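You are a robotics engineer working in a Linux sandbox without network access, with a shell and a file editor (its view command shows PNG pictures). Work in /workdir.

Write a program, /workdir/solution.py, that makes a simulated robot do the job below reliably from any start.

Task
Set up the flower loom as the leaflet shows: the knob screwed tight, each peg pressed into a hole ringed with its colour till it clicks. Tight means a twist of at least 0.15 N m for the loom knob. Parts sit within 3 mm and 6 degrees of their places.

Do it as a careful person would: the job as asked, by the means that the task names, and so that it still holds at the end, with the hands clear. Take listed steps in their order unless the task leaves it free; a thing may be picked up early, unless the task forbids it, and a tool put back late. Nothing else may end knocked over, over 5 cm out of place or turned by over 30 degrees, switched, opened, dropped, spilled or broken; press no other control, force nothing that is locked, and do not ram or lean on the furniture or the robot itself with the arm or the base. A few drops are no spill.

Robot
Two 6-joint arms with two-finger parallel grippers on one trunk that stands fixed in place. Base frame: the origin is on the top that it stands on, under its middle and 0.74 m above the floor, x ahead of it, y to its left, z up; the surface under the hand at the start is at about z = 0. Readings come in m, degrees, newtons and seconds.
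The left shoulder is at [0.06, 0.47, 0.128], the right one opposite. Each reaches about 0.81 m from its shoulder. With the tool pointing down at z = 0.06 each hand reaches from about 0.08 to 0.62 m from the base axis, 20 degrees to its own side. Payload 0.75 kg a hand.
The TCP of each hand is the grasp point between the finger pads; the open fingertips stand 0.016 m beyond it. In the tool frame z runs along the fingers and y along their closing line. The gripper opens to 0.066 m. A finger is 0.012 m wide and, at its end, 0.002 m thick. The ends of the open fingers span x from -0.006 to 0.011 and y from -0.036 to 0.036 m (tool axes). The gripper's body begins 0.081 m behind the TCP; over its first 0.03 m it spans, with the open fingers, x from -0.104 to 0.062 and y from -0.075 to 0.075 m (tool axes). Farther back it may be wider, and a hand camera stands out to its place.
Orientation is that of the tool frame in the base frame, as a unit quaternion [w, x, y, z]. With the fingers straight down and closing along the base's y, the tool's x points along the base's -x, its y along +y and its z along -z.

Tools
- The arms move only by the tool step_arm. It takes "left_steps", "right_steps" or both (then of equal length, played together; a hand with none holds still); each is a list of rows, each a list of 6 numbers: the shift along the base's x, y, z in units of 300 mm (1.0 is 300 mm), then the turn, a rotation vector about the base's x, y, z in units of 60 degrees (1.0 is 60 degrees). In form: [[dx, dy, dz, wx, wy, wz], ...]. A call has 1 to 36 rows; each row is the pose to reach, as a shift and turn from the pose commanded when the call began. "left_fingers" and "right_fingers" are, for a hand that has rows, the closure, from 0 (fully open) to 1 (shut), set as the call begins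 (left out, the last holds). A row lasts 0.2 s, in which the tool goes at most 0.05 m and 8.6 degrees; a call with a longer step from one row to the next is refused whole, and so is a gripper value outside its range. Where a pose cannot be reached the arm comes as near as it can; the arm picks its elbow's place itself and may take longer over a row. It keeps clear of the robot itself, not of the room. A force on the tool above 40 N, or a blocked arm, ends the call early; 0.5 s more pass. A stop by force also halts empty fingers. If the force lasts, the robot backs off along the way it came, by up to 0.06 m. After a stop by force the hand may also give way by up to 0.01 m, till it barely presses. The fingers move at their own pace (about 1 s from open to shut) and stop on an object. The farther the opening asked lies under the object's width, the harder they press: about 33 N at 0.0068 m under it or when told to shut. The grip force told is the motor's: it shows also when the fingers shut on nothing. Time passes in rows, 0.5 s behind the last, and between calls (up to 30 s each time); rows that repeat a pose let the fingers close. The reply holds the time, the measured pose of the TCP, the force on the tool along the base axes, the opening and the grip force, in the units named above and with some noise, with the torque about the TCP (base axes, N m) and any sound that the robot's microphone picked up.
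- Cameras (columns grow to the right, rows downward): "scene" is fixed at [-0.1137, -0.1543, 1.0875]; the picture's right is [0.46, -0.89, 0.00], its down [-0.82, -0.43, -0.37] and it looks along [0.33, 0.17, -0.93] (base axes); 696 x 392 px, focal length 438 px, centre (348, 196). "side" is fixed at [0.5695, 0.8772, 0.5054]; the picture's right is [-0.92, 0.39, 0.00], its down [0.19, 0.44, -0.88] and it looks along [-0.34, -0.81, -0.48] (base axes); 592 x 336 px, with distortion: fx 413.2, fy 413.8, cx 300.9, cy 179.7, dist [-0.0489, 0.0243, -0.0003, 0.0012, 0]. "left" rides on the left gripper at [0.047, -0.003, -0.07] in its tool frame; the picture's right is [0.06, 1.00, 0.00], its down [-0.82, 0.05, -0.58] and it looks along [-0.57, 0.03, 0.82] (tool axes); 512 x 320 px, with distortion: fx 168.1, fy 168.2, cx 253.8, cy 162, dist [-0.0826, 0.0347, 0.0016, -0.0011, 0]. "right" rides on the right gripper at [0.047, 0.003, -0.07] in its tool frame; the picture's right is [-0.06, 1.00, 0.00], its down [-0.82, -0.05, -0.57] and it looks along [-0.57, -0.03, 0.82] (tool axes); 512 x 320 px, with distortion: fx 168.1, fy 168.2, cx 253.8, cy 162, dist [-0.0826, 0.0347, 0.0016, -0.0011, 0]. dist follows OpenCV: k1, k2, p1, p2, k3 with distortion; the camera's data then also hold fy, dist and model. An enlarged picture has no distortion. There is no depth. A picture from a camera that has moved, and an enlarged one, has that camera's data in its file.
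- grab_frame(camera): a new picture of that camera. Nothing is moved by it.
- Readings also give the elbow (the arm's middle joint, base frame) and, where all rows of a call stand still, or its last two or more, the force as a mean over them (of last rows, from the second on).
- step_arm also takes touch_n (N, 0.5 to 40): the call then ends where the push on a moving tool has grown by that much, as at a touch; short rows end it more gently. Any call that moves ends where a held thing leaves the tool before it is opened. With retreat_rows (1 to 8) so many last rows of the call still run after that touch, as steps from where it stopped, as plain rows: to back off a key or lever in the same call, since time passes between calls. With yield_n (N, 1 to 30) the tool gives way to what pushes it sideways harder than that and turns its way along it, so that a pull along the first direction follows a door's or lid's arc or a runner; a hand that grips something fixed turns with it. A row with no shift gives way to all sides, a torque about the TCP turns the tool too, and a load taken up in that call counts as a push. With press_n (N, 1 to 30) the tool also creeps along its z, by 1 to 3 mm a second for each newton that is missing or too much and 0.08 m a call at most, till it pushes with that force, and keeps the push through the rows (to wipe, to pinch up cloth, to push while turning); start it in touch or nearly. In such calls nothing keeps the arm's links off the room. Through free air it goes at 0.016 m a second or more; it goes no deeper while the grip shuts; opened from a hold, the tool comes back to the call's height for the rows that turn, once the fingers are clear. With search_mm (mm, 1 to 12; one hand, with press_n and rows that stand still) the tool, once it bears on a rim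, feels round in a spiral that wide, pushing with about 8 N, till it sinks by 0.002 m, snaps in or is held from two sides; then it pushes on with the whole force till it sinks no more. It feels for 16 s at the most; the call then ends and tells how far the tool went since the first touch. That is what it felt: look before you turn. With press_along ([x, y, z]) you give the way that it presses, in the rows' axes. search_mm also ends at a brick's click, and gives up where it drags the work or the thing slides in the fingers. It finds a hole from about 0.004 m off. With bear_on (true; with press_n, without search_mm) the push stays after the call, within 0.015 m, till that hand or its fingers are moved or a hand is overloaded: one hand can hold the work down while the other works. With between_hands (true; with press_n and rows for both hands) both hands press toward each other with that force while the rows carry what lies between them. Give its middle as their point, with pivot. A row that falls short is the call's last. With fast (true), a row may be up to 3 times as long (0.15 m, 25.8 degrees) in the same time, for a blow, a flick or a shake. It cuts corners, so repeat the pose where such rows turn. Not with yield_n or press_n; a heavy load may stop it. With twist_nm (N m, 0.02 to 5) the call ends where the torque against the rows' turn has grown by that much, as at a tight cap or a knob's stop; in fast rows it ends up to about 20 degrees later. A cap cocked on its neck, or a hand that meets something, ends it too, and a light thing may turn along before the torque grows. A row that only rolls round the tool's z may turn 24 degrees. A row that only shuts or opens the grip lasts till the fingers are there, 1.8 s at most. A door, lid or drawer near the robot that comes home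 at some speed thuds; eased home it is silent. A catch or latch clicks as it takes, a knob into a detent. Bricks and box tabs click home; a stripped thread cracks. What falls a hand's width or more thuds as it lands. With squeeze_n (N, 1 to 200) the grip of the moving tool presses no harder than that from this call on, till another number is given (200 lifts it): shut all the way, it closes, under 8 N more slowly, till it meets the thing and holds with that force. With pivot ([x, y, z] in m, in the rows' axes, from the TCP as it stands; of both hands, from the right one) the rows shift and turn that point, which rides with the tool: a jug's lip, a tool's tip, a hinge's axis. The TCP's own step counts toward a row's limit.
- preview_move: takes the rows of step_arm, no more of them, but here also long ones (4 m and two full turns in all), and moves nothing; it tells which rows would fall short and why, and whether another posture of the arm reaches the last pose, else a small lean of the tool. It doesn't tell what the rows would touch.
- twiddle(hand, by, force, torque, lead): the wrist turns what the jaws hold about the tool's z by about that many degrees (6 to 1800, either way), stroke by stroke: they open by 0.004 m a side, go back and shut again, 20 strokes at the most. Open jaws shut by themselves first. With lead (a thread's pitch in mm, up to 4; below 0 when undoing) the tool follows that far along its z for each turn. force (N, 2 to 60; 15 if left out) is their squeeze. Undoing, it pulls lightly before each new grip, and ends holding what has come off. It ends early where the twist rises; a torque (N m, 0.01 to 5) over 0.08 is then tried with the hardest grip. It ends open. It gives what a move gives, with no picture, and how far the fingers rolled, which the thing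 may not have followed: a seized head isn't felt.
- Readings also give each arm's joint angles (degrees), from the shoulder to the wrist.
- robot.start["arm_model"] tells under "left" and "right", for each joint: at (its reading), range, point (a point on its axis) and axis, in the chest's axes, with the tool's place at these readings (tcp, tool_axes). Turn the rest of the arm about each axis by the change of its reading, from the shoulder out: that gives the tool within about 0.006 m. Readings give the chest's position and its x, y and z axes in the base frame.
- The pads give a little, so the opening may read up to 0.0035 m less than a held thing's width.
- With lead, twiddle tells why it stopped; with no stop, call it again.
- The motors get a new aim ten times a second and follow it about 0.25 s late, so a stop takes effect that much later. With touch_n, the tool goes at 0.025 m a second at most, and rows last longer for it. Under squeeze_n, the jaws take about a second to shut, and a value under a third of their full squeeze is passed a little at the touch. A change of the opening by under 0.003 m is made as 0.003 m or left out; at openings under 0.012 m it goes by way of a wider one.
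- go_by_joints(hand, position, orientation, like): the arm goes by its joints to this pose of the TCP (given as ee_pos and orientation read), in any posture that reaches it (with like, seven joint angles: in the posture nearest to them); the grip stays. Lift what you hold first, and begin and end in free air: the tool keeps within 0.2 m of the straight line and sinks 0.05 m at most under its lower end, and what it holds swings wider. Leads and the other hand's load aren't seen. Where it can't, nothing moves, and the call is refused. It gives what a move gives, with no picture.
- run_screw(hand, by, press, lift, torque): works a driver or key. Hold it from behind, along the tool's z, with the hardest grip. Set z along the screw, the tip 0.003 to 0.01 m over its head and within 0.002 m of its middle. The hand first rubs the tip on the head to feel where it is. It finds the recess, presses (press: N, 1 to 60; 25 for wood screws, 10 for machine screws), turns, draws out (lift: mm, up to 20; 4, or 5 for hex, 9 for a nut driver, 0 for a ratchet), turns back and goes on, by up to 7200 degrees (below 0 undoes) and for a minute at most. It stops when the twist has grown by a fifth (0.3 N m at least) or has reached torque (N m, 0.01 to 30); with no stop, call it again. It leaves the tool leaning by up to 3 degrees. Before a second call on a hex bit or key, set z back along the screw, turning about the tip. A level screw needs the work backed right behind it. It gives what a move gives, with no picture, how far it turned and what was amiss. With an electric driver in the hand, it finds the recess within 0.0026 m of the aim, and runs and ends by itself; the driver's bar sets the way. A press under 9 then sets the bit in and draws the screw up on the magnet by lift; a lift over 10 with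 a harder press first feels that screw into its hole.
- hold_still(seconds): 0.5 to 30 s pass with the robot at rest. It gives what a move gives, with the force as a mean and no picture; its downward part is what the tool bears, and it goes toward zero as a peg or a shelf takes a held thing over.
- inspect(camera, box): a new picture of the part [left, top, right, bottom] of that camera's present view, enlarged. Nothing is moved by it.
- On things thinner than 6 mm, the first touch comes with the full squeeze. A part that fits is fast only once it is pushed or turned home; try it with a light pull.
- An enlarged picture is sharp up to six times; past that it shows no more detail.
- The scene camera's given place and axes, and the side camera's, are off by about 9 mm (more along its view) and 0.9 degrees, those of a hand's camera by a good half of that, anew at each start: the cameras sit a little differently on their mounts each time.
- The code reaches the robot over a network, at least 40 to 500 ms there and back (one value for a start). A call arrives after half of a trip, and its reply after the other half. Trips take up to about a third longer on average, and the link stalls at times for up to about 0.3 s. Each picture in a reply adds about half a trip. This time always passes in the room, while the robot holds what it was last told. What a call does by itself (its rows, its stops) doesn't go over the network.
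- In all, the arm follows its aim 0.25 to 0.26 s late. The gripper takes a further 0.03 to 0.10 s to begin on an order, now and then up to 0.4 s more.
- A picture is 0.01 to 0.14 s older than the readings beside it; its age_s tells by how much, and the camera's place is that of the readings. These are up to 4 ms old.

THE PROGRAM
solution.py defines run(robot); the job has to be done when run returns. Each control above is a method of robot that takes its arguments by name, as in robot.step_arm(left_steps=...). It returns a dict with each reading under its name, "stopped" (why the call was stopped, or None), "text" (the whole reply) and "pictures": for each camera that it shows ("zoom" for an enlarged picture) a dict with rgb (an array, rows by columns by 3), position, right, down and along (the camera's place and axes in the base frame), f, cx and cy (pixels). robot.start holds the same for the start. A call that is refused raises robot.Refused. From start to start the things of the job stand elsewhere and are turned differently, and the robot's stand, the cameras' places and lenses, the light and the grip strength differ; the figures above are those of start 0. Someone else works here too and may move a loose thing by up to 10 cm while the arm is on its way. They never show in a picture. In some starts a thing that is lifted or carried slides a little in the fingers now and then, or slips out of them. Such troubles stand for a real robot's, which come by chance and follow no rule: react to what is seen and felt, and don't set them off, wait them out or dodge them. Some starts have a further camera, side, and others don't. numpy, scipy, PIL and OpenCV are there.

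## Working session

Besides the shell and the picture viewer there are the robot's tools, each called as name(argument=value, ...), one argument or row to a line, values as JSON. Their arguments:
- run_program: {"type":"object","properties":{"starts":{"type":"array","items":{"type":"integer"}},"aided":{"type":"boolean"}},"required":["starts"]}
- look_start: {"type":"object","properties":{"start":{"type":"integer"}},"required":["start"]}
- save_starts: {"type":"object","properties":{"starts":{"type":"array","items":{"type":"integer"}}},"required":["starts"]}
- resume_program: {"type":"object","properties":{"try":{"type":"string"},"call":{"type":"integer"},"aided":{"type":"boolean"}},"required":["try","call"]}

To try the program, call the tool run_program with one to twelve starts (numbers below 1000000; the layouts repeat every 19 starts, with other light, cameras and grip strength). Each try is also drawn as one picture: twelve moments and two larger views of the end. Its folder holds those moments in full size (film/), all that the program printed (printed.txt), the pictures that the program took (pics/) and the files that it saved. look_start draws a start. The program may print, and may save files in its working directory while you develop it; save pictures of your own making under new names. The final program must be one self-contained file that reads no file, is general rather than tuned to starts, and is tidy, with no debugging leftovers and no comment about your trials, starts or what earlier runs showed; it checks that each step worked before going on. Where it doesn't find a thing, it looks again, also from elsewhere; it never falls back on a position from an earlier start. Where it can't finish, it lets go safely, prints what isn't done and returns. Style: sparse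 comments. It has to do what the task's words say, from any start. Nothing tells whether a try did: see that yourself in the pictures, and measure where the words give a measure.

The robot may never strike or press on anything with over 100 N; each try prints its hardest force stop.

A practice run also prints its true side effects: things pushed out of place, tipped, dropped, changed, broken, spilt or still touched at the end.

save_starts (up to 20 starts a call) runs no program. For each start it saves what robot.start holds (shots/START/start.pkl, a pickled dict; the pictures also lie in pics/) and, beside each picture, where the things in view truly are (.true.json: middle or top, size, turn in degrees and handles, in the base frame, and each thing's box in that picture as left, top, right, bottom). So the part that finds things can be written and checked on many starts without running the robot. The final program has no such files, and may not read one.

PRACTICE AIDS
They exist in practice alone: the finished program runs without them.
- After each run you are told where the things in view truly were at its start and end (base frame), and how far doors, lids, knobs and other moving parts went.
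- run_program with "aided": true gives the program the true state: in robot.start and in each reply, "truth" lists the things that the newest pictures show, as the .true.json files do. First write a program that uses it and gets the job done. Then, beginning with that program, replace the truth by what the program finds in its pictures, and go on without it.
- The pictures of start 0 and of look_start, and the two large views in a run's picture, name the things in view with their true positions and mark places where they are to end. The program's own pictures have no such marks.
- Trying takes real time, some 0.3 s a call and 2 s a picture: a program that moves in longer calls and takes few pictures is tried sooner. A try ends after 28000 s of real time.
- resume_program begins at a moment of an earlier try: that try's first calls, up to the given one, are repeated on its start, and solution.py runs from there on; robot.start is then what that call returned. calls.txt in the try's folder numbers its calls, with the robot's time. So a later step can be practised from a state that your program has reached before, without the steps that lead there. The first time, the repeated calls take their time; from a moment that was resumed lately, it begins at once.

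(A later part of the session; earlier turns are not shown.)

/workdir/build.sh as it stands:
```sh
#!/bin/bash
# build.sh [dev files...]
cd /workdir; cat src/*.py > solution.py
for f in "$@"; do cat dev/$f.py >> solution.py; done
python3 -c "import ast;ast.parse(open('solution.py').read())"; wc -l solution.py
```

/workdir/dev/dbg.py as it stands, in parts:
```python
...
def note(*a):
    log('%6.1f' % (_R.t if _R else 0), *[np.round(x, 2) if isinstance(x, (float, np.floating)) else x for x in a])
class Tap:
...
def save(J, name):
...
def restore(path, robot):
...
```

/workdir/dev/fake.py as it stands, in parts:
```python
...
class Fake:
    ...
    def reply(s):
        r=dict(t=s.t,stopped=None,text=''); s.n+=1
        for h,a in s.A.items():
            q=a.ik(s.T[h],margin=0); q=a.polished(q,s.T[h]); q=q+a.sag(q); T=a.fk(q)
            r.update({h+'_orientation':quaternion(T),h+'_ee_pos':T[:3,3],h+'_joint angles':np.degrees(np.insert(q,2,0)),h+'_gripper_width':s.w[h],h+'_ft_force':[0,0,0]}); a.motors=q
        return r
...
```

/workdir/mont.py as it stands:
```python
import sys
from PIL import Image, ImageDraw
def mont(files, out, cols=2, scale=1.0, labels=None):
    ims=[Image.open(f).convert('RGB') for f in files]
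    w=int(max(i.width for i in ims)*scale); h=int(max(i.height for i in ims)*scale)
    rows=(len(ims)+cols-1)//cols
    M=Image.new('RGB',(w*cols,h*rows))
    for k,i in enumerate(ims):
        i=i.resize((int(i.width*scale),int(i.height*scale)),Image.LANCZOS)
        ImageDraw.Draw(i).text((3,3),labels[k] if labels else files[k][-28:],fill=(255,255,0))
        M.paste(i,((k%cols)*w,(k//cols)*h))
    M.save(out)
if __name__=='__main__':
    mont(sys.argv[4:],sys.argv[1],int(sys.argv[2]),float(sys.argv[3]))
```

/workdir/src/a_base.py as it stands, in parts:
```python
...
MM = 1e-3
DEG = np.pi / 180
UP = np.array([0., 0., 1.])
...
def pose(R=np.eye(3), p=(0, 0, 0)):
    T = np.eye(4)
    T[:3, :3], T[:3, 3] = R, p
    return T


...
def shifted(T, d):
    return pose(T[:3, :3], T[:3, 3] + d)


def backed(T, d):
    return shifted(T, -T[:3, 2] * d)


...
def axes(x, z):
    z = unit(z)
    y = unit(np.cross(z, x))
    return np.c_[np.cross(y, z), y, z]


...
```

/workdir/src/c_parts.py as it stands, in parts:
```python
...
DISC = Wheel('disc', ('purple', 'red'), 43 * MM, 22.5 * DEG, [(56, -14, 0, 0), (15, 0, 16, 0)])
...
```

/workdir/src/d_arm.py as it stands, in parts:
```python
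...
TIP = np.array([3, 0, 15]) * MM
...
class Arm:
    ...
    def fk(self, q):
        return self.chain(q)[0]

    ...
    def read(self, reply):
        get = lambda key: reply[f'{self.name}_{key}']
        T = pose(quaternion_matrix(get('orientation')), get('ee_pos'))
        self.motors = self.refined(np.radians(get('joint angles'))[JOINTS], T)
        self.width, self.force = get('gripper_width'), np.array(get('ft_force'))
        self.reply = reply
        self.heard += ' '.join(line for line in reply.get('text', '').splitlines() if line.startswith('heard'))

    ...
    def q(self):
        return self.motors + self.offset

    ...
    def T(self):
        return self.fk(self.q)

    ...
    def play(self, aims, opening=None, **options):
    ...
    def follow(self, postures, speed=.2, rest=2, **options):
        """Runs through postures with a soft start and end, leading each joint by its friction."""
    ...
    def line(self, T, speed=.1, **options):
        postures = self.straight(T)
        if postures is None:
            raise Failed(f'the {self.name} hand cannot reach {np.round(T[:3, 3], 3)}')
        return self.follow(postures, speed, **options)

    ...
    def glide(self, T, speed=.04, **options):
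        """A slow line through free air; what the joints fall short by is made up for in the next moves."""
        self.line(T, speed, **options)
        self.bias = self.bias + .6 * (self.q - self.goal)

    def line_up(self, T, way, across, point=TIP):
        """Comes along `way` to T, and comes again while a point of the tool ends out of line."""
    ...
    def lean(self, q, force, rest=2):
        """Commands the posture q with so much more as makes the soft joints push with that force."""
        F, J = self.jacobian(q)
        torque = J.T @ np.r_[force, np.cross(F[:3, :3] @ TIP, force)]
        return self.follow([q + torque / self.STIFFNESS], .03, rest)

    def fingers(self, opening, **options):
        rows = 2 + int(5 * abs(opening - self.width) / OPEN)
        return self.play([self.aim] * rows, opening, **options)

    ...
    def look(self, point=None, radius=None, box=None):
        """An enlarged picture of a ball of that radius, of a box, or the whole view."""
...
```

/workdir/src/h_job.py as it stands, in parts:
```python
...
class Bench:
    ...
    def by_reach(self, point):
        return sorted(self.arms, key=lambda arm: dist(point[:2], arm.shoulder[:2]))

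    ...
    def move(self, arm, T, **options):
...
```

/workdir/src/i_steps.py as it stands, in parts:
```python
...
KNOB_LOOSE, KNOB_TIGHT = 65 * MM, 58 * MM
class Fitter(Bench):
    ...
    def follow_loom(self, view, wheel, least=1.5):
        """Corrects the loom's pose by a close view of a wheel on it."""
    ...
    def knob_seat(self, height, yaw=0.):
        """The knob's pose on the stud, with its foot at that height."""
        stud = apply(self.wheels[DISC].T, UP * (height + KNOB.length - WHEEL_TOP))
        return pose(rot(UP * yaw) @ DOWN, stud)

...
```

```bash
cd /workdir && cat > dev/e9.py <<'E'
def run(robot):
    J = restore('/workdir/runs/018_start0/d.pkl', Tap(robot)); self = J
    arm = self.by_reach(self.knob.middle)[0]
    note(arm.limits / DEG, arm.axes[5] @ arm.home[:3, 2])
    facing = np.arctan2(*(self.knob.middle - arm.shoulder)[1::-1])
    grasp = lambda: self.knob_seat(KNOB_LOOSE, facing) @ pose(p=UP * (13 * MM - TIP[2]))
    self.move(arm, backed(grasp(), .04), opening=42 * MM, rest=3)
    self.follow_loom(arm.look(self.wheels[DISC].middle, DISC.radius + .02), DISC)
    arm.look(self.knob.middle, .03)
    G = grasp(); arm.glide(backed(G, .026), .08); arm.line_up(backed(G, .016), -UP, MM); arm.line(G, .04)
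    way = np.sign(arm.axes[5] @ arm.home[:3, 2]); e = np.eye(6)[5] * way
    def roll(angle, rate):
        n = int(np.ceil(abs(angle) / rate)); a0 = arm.aim.copy()
        arm.play([a0 + e * angle * DEG * k / n for k in range(1, n + 1)] + [a0 + e * angle * DEG] * 2)
    def st(tag): note(tag, arm.width * 1e3, arm.reply[arm.name + '_finger_force'], (arm.T[:3, 3] - G[:3, 3]) * 1e3, 'lag', (arm.aim - arm.motors)[5] * way / DEG, 'tq', np.round(arm.reply[arm.name + '_ft_torque'], 3).tolist(), arm.force, arm.heard)
    roll(-60, 20); st('back')
    for k in range(22):
        arm.fingers(0, squeeze_n=6); arm.play([arm.aim] * 3); st('shut')
        roll(120, 15); st('turned %d' % k)
        tq = abs(arm.reply[arm.name + '_ft_torque'][2])
        arm.fingers(38 * MM); roll(-120, 20)
        if k % 3 == 2: arm.line(shifted(arm.fk(arm.goal), -UP * MM))
        if k % 3 == 2 or tq > .1: self.follow_loom(arm.look(self.wheels[DISC].middle, DISC.radius + .02), DISC)
        if tq > .13: break
    save(J, 'e')
E
./build.sh dbg e9
```

```text
1585 solution.py
```

resume_program(
  try="018_start0",
  call=184,
)

```text
start 0: the program ran to its end; ended at 524 s after 123 calls; force stops 0; side effects: none; picture: runs/019_start0/film.png
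truly, at the start (base frame, m): loom base middle [0.306, 0.009, 0.035], turned -107.0 degrees; loom ring middle [0.418, 0.292, 0.013], turned 171.0 degrees; loom disc middle [0.4, -0.213, 0.021], turned -15.0 degrees; loom knob middle [0.462, -0.316, 0.016], turned 44.0 degrees; loom peg middle [0.174, -0.169, 0.006], turned 8.0 degrees; loom peg middle [0.428, 0.431, 0.01], turned -56.0 degrees; loom peg middle [0.13, 0.282, 0.006], turned -138.0 degrees; loom peg middle [0.377, -0.304, 0.012], turned -106.0 degrees; loom peg middle [0.375, 0.434, 0.009], turned 58.0 degrees; loom peg middle [0.261, -0.24, 0.012], turned -6.0 degrees; loom peg middle [0.347, -0.419, 0.006], turned 77.0 degrees; loom peg middle [0.242, 0.208, 0.006], turned -2.0 degrees; loom peg middle [0.139, 0.202, 0.006], turned 10.0 degrees; loom peg middle [0.31, -0.303, 0.012], turned -13.0 degrees; loom peg middle [0.305, 0.246, 0.012], turned -180.0 degrees; loom peg middle [0.091, -0.227, 0.006], turned 129.0 degrees
truly, at the end (base frame, m): loom base middle [0.306, 0.011, 0.035], turned -107.0 degrees; loom ring middle [0.306, 0.011, 0.035], turned 163.0 degrees; loom disc middle [0.306, 0.011, 0.043], turned -17.0 degrees; loom knob middle [0.306, 0.011, 0.068], turned 78.0 degrees; loom peg middle [0.174, -0.169, 0.006], turned 8.0 degrees; loom peg middle [0.428, 0.431, 0.01], turned -56.0 degrees; loom peg middle [0.13, 0.282, 0.006], turned -138.0 degrees; loom peg middle [0.377, -0.304, 0.012], turned -106.0 degrees; loom peg middle [0.375, 0.434, 0.009], turned 57.0 degrees; loom peg middle [0.261, -0.24, 0.012], turned -6.0 degrees; loom peg middle [0.347, -0.419, 0.006], turned 77.0 degrees; loom peg middle [0.242, 0.208, 0.006], turned -2.0 degrees; loom peg middle [0.139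, 0.202, 0.006], turned 10.0 degrees; loom peg middle [0.31, -0.303, 0.012], turned -13.0 degrees; loom peg middle [0.305, 0.246, 0.012], turned -180.0 degrees; loom peg middle [0.091, -0.227, 0.006], turned 129.0 degrees
```

```bash
cd /workdir; grep -v "trace\|shut" runs/019_start0/log.txt | cut -c1-200; ls runs/019_start0/pics | grep zoom.png | head -20; cat runs/019_start0/printed.txt | tail -5
```

```text
   0.0 [[-175.  175.]
 [-104.   70.]
 [   2.  178.]
 [-175.  175.]
 [-105.  126.]
 [-175.  175.]] -1.0
 323.1 follow disc [-1.3  0.4 -1.7 -0.   0.   1.9]
 331.8 back 40.8 0.0 [-0.1 -0.6 -2.6] lag -0.1 tq [0.03, 0.07, -0.03] [-1.4  2.8  1.1] 
 337.9 turned 0 27.3 4.3 [-0.1 -0.2 -3.2] lag 0.5 tq [-0.1, -0.14, 0.03] [-0.5  1.   2.4] 
 347.2 turned 1 27.5 6.6 [ 0.8  2.4 -6.7] lag 0.49 tq [0.31, 0.05, 0.05] [ 5.4 -9.3  3.4] 
 356.4 turned 2 27.3 5.4 [-0.5  0.4 -5.7] lag 0.31 tq [-0.3, -0.19, 0.03] [-4.4  8.4 -0.3] 
 360.9 follow disc [-0.2  0.8  0.1 -0.  -0.  -0.1]
 366.9 turned 3 27.3 5.3 [ 0.1  0.7 -5. ] lag 0.36 tq [0.26, 0.0, 0.03] [ 2.  -4.1  3.8] 
 376.2 turned 4 27.5 7.0 [ 0.1  1.6 -8.6] lag 0.6 tq [0.14, 0.09, 0.05] [ 1.5 -2.9 -0.2] 
 385.4 turned 5 27.0 8.1 [ 0.3  2.  -8.4] lag 0.47 tq [0.23, 0.11, 0.05] [ 1.3 -3.7 -1.1] 
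 389.8 follow disc [-0.2  0.3 -0.2 -0.   0.  -0. ]
 395.9 turned 6 27.3 4.7 [-0.6  0.5 -7.3] lag 0.53 tq [0.19, -0.02, 0.07] [ 2.6 -6.8  4. ] 
 405.1 turned 7 27.8 4.8 [-0.3  1.2 -7.6] lag 0.29 tq [-0.09, -0.19, 0.01] [-0.6  2.3  0.4] 
 414.7 turned 8 27.3 5.7 [-0.4  0.9 -6.9] lag 0.52 tq [-0.28, -0.3, 0.03] [-5.6 11.7 -0.1] 
 419.2 follow disc [ 0.1 -0.3  0.1 -0.  -0.  -0. ]
 425.2 turned 9 27.3 6.1 [-0.2  1.  -7.8] lag 0.51 tq [0.32, 0.04, 0.05] [ 2.3 -6.   5. ] 
 434.2 turned 10 27.8 4.8 [-0.6  0.8 -8.8] lag 0.29 tq [-0.22, -0.2, -0.02] [-1.9  2.3  0. ] 
 443.4 turned 11 27.3 6.9 [-0.2  0.9 -9.1] lag 0.31 tq [-0.17, -0.2, -0.04] [-1.8  3.3  0.2] 
 447.9 follow disc [ 0.2  0.  -0.1 -0.  -0.  -0. ]
 453.9 turned 12 27.3 6.1 [-0.9  0.3 -9.9] lag 0.39 tq [-0.15, -0.06, 0.04] [-3.   5.8 -0.2] 
 463.1 turned 13 27.5 6.8 [  0.2   1.5 -10.3] lag 0.37 tq [0.27, 0.05, 0.05] [ 2.4 -4.6  2.1] 
 472.4 turned 14 27.3 5.6 [  0.4   2.6 -11.4] lag 0.57 tq [0.27, 0.08, 0.04] [ 3.  -6.6  1.9] 
 476.9 follow disc [-0.2  0.3  0.2  0.   0.  -0. ]
 482.9 turned 15 27.3 6.2 [ -0.6   1.2 -11.7] lag 0.33 tq [-0.22, -0.21, -0.03] [-2.   4.6  0.5] 
 492.1 turned 16 27.5 3.8 [ -0.3   1.3 -11.4] lag 0.18 tq [-0.25, -0.2, 0.01] [-6.4 11.  -0.8] 
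 501.3 turned 17 27.3 7.8 [ -1.    0.3 -11.4] lag 0.4 tq [-0.16, -0.22, 0.0] [-1.7  3.  -0.8] 
 505.8 follow disc [-0.  -0.1 -0.1  0.   0.  -0. ]
 511.8 turned 18 27.5 5.4 [ -0.8   0.7 -12.1] lag 0.69 tq [0.13, -0.03, 0.07] [ 0.7 -2.8  2. ] 
 520.8 turned 19 27.5 6.2 [ -0.8   0.6 -12. ] lag 0.99 tq [0.13, -0.01, 0.14] [ 0.8 -2.9  0.5] 
 524.1 follow disc [-0.1  0.3 -0.1 -0.   0.  -0.2]
 524.1 saved e call 123
219_zoom.png
220_zoom.png
245_zoom.png
263_zoom.png
281_zoom.png
300_zoom.png
318_zoom.png
336_zoom.png
348_zoom.png
```

```bash
cd /workdir && python3 mont.py v/a.png 2 1 runs/019_start0/pics/{219,220,348}_zoom.png; sed -n 180,200p runs/019_start0/calls.txt | cut -c1-200; ls runs/019_start0
```

```text
180 309.7 s step_arm
181 311.5 s step_arm
182 312.6 s step_arm
183 314.0 s step_arm
184 315.6 s step_arm
185 319.2 s step_arm
186 323.1 s step_arm
187 323.1 s inspect
188 323.3 s inspect
189 324.5 s step_arm
190 326.1 s step_arm
191 327.1 s step_arm
192 328.6 s step_arm
193 330.2 s step_arm
194 331.8 s step_arm
195 334.2 s step_arm
196 335.4 s step_arm
197 337.9 s step_arm
198 339.1 s step_arm
199 341.3 s step_arm
200 343.4 s step_arm
calls.txt
e.pkl
film
film.png
log.txt
pics
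printed.txt
solution.py
```

View /workdir/v/a.png

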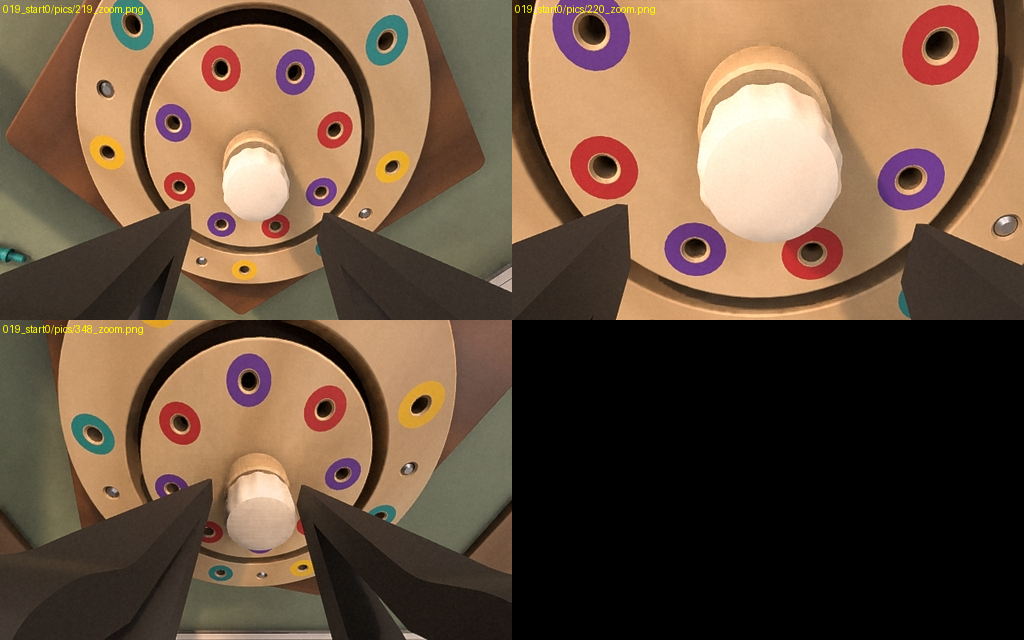

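```bash
cd /workdir && cat > dev/e9.py <<'E'
def run(robot):
    J = restore('/workdir/runs/019_start0/e.pkl', Tap(robot)); self = J
    arm = self.by_reach(self.knob.middle)[0]; G = arm.T
    way = np.sign(arm.axes[5] @ arm.home[:3, 2]); e = np.eye(6)[5] * way
    def roll(angle, rate):
        n = int(np.ceil(abs(angle) / rate)); a0 = arm.aim.copy()
        arm.play([a0 + e * angle * DEG * k / n for k in range(1, n + 1)] + [a0 + e * angle * DEG] * 2)
    q0 = arm.q[5]
    def st(tag): note(tag, arm.width * 1e3, arm.reply[arm.name + '_finger_force'], (arm.T[:3, 3] - G[:3, 3]) * 1e3, 'q', (arm.q[5] - q0) * way / DEG, 'lag', (arm.aim - arm.motors)[5] * way / DEG, 'tq', np.round(arm.reply[arm.name + '_ft_torque'], 3).tolist(), arm.force, arm.heard)
    arm.line(shifted(arm.fk(arm.goal), UP * 5 * MM))
    arm.fingers(0, squeeze_n=200); arm.play([arm.aim] * 3); st('shut')
    for k in range(24):
        roll(1.5, 15); st('turned %d' % k)
        if k % 4 == 3: self.follow_loom(arm.look(self.wheels[DISC].middle, DISC.radius + .02), DISC)
        if (arm.aim - arm.motors)[5] * way / DEG > 2.6: break
    arm.fingers(42 * MM)
E
./build.sh dbg e9
```

```text
1576 solution.py
```

resume_program(
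  try="019_start0",
  call=307,
)

```text
start 0: the program crashed; ended at 543 s after 18 calls; force stops 0; side effects: flower loom knob is still touched; picture: runs/020_start0/film.png
truly, at the start (base frame, m): loom base middle [0.306, 0.009, 0.035], turned -107.0 degrees; loom ring middle [0.418, 0.292, 0.013], turned 171.0 degrees; loom disc middle [0.4, -0.213, 0.021], turned -15.0 degrees; loom knob middle [0.462, -0.316, 0.016], turned 44.0 degrees; loom peg middle [0.174, -0.169, 0.006], turned 8.0 degrees; loom peg middle [0.428, 0.431, 0.01], turned -56.0 degrees; loom peg middle [0.13, 0.282, 0.006], turned -138.0 degrees; loom peg middle [0.377, -0.304, 0.012], turned -106.0 degrees; loom peg middle [0.375, 0.434, 0.009], turned 58.0 degrees; loom peg middle [0.261, -0.24, 0.012], turned -6.0 degrees; loom peg middle [0.347, -0.419, 0.006], turned 77.0 degrees; loom peg middle [0.242, 0.208, 0.006], turned -2.0 degrees; loom peg middle [0.139, 0.202, 0.006], turned 10.0 degrees; loom peg middle [0.31, -0.303, 0.012], turned -13.0 degrees; loom peg middle [0.305, 0.246, 0.012], turned -180.0 degrees; loom peg middle [0.091, -0.227, 0.006], turned 129.0 degrees
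truly, at the end (base frame, m): loom base middle [0.306, 0.01, 0.035], turned -125.0 degrees; loom ring middle [0.306, 0.01, 0.035], turned 145.0 degrees; loom disc middle [0.306, 0.01, 0.043], turned -34.0 degrees; loom knob middle [0.306, 0.01, 0.068], turned 61.0 degrees; loom peg middle [0.174, -0.169, 0.006], turned 8.0 degrees; loom peg middle [0.428, 0.431, 0.01], turned -56.0 degrees; loom peg middle [0.13, 0.282, 0.006], turned -138.0 degrees; loom peg middle [0.377, -0.304, 0.012], turned -106.0 degrees; loom peg middle [0.375, 0.434, 0.009], turned 57.0 degrees; loom peg middle [0.261, -0.24, 0.012], turned -6.0 degrees; loom peg middle [0.347, -0.419, 0.006], turned 77.0 degrees; loom peg middle [0.242, 0.208, 0.006], turned -2.0 degrees; loom peg middle [0.139, 0.202, 0.006], turned 10.0 degrees; loom peg middle [0.31, -0.303, 0.012], turned -13.0 degrees; loom peg middle [0.305, 0.246, 0.012], turned -180.0 degrees; loom peg middle [0.091, -0.227, 0.006], turned 129.0 degrees
Traceback (most recent call last):
  File "solution.py", line 1574, in run
    if k % 4 == 3: self.follow_loom(arm.look(self.wheels[DISC].middle, DISC.radius + .02), DISC)
                   ~~~~~~~~~~~~~~~~^^^^^^^^^^^^^^^^^^^^^^^^^^^^^^^^^^^^^^^^^^^^^^^^^^^^^^^^^^^^^
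  File "solution.py", line 1367, in follow_loom
    raise Failed('the loom is not where it was')
<run_path>.Failed: the loom is not where it was
```

```bash
cd /workdir && grep -v "trace" runs/020_start0/log.txt | cut -c1-200
```

```text
 528.1 shut 26.7 32.9 [1.7 0.  8.1] q -0.51 lag 0.17 tq [0.27, 0.15, 0.03] [ 4.  -7.8  0. ] 
 529.3 turned 0 26.7 32.9 [ 1.8 -0.   8.1] q -0.34 lag 1.5 tq [0.36, 0.08, 0.17] [ 2.4 -7.8  0. ] 
 530.5 turned 1 26.7 33.0 [1.7 0.  8.2] q 2.16 lag 0.5 tq [-0.27, -0.23, -0.02] [-3.5  7.2 -5.5] 
 531.6 turned 2 26.7 33.8 [ 1.8 -0.4  8.2] q 3.28 lag 0.88 tq [0.41, 0.1, 0.16] [ 3.5 -7.5 -0.3] 
 532.8 turned 3 26.7 32.8 [ 1.8 -0.4  8.2] q 5.04 lag 0.62 tq [-0.23, -0.18, -0.03] [-0.8 -0.5 -3.5] 
 532.8 follow disc [ 0.4  2.4  1.2  0.  -0.1 -0.7]
 534.2 turned 4 26.7 32.9 [ 1.6 -0.2  8.1] q 6.75 lag 0.4 tq [0.17, -0.04, -0.01] [ 5.4 -9.8  0. ] 
 535.3 turned 5 26.7 32.7 [ 1.6 -0.2  8.1] q 6.85 lag 1.81 tq [0.53, 0.09, 0.26] [  7.9 -16.1   0. ] 
 536.5 turned 6 26.7 33.6 [ 1.6 -0.2  8.2] q 9.27 lag 0.89 tq [0.04, -0.17, 0.07] [ 2.4 -3.4 -1.4] 
 537.7 turned 7 26.7 33.3 [ 1.6 -0.2  8.2] q 11.03 lag 0.63 tq [-0.23, -0.19, 0.01] [ 0.4  0.5 -3.2] 
 537.7 follow disc [ 0.   4.1  0.1 -0.  -0.  -0.4]
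 539.0 turned 8 26.7 33.0 [1.5 0.  8.2] q 12.8 lag 0.36 tq [-0.14, -0.18, -0.02] [ 0.4  0.3 -3.5] 
 540.1 turned 9 26.7 32.6 [1.2 0.2 8. ] q 14.08 lag 0.58 tq [-0.27, -0.1, 0.0] [-1.1  1.3 -3.2] 
 541.3 turned 10 26.7 32.9 [1.  0.6 8.2] q 15.63 lag 0.53 tq [0.0, -0.03, 0.02] [-1.2  3.6 -4.3] 
 542.5 turned 11 26.7 32.8 [1.2 0.1 8. ] q 17.39 lag 0.27 tq [-0.2, -0.18, -0.04] [-1.   0.2 -4.9] 
 542.5 follow disc [ 0.5  2.   0.1  0.   0.  -0.1]
```

```bash
cd /workdir && python3 - <<'E'
s=open('dev/e9.py').read()
s=s.replace("    for k in range(24):\n        roll(1.5, 15)","    q = arm.q.copy(); arm.lean(q, -12 * UP); st('lean')\n    for k in range(16):\n        roll(.7, 15)").replace("> 2.6","> 4.4").replace("        if k % 4 == 3: self.follow_loom(arm.look(self.wheels[DISC].middle, DISC.radius + .02), DISC)\n","")
s=s.replace("    arm.fingers(42 * MM)","    arm.follow([arm.q]); st('eased'); arm.fingers(42 * MM); st('open'); arm.line(shifted(arm.T, UP*.04))")
open('dev/e9.py','w').write(s)
E
./build.sh dbg e9
```

```text
1576 solution.py
```

resume_program(
  try="019_start0",
  call=307,
)

```text
start 0: the program ran to its end; ended at 553 s after 23 calls; force stops 0; side effects: none; picture: runs/021_start0/film.png
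truly, at the start (base frame, m): loom base middle [0.306, 0.009, 0.035], turned -107.0 degrees; loom ring middle [0.418, 0.292, 0.013], turned 171.0 degrees; loom disc middle [0.4, -0.213, 0.021], turned -15.0 degrees; loom knob middle [0.462, -0.316, 0.016], turned 44.0 degrees; loom peg middle [0.174, -0.169, 0.006], turned 8.0 degrees; loom peg middle [0.428, 0.431, 0.01], turned -56.0 degrees; loom peg middle [0.13, 0.282, 0.006], turned -138.0 degrees; loom peg middle [0.377, -0.304, 0.012], turned -106.0 degrees; loom peg middle [0.375, 0.434, 0.009], turned 58.0 degrees; loom peg middle [0.261, -0.24, 0.012], turned -6.0 degrees; loom peg middle [0.347, -0.419, 0.006], turned 77.0 degrees; loom peg middle [0.242, 0.208, 0.006], turned -2.0 degrees; loom peg middle [0.139, 0.202, 0.006], turned 10.0 degrees; loom peg middle [0.31, -0.303, 0.012], turned -13.0 degrees; loom peg middle [0.305, 0.246, 0.012], turned -180.0 degrees; loom peg middle [0.091, -0.227, 0.006], turned 129.0 degrees
truly, at the end (base frame, m): loom base middle [0.306, 0.01, 0.035], turned -107.0 degrees; loom ring middle [0.306, 0.01, 0.035], turned 163.0 degrees; loom disc middle [0.306, 0.01, 0.043], turned -17.0 degrees; loom knob middle [0.306, 0.01, 0.068], turned 75.0 degrees; loom peg middle [0.174, -0.169, 0.006], turned 8.0 degrees; loom peg middle [0.428, 0.431, 0.01], turned -56.0 degrees; loom peg middle [0.13, 0.282, 0.006], turned -138.0 degrees; loom peg middle [0.377, -0.304, 0.012], turned -106.0 degrees; loom peg middle [0.375, 0.434, 0.009], turned 57.0 degrees; loom peg middle [0.261, -0.24, 0.012], turned -6.0 degrees; loom peg middle [0.347, -0.419, 0.006], turned 77.0 degrees; loom peg middle [0.242, 0.208, 0.006], turned -2.0 degrees; loom peg middle [0.139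, 0.202, 0.006], turned 10.0 degrees; loom peg middle [0.31, -0.303, 0.012], turned -13.0 degrees; loom peg middle [0.305, 0.246, 0.012], turned -180.0 degrees; loom peg middle [0.091, -0.227, 0.006], turned 129.0 degrees
```

```bash
cd /workdir && grep -v "trace" runs/021_start0/log.txt | cut -c1-200
```

```text
 528.1 shut 26.7 32.8 [1.7 0.2 7.8] q -0.3 lag -0.05 tq [0.12, 0.07, 0.01] [ 1.6 -4.2 -1.6] 
 530.1 lean 26.7 32.9 [1.5 0.2 7.8] q -0.24 lag -0.09 tq [-0.01, 0.21, 0.04] [ 1.8 -2.5 17. ] 
 531.3 turned 0 26.7 32.5 [1.4 0.1 7.7] q -0.26 lag 0.63 tq [-0.57, 0.12, 0.09] [-3.7  9.  14. ] 
 532.4 turned 1 26.7 32.9 [1.4 0.1 7.7] q -0.2 lag 1.27 tq [0.15, 0.17, 0.22] [ 1.9 -7.2 19.7] 
 533.6 turned 2 26.7 32.6 [1.5 0.1 7.6] q -0.04 lag 1.81 tq [-0.41, -0.04, 0.23] [-4.5  7.7 14.6] 
 534.8 turned 3 26.7 32.2 [1.4 0.1 7.6] q 0.34 lag 2.13 tq [-0.06, 0.04, 0.3] [ 0.3 -2.1 15.9] 
 535.9 turned 4 26.7 33.3 [1.5 0.1 7.6] q 1.14 lag 2.03 tq [-0.05, 0.13, 0.31] [ 0.6 -2.4 17. ] 
 537.1 turned 5 26.7 33.2 [1.4 0.1 7.5] q 1.96 lag 1.91 tq [-0.32, -0.06, 0.32] [-3.9  5.7 14.2] 
 538.2 turned 6 26.7 33.1 [1.4 0.1 7.5] q 2.42 lag 2.15 tq [-0.11, 0.28, 0.39] [ 1.6 -3.4 17. ] 
 539.4 turned 7 26.7 33.0 [1.4 0.1 7.5] q 3.06 lag 2.21 tq [0.0, 0.06, 0.34] [ 0.8 -3.5 15.8] 
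 540.5 turned 8 26.7 32.6 [1.4 0.  7.3] q 3.99 lag 1.98 tq [-0.29, -0.04, 0.3] [-4.   6.  14.7] 
 541.7 turned 9 26.7 33.2 [1.4 0.  7.3] q 4.34 lag 2.33 tq [-0.41, 0.14, 0.35] [-3.5  5.7 15.5] 
 542.9 turned 10 26.7 33.2 [1.4 0.3 7.1] q 5.32 lag 2.05 tq [-0.06, 0.06, 0.35] [-0.6 -1.7 16.6] 
 544.0 turned 11 26.7 32.8 [1.4 0.2 7. ] q 5.85 lag 2.22 tq [-0.36, -0.08, 0.35] [-3.7  6.3 13.5] 
 545.2 turned 12 26.7 32.3 [1.4 0.2 7. ] q 6.26 lag 2.51 tq [-0.18, 0.25, 0.36] [-0.5 -1.6 14.6] 
 546.4 turned 13 26.7 32.8 [1.3 0.2 6.8] q 7.69 lag 1.78 tq [-0.29, -0.02, 0.25] [-0.2  1.3 14.6] 
 547.5 turned 14 26.7 33.3 [1.3 0.2 6.6] q 8.25 lag 1.92 tq [-0.32, -0.1, 0.3] [-4.1  7.3 14.3] 
 548.7 turned 15 27.0 33.5 [1.3 0.2 6.4] q 9.05 lag 1.82 tq [-0.45, 0.1, 0.34] [-4.   5.6 13.9] 
 549.9 eased 27.0 32.7 [1.5 0.1 8.7] q 9.11 lag -0.1 tq [-0.25, -0.19, -0.05] [-5.8 14.8 -5. ] 
 551.2 open 41.8 0.1 [ 2.1 -1.3  9. ] q 9.1 lag -0.09 tq [0.26, 0.17, 0.03] [ 1.4 -2.3 -3.4] 
```

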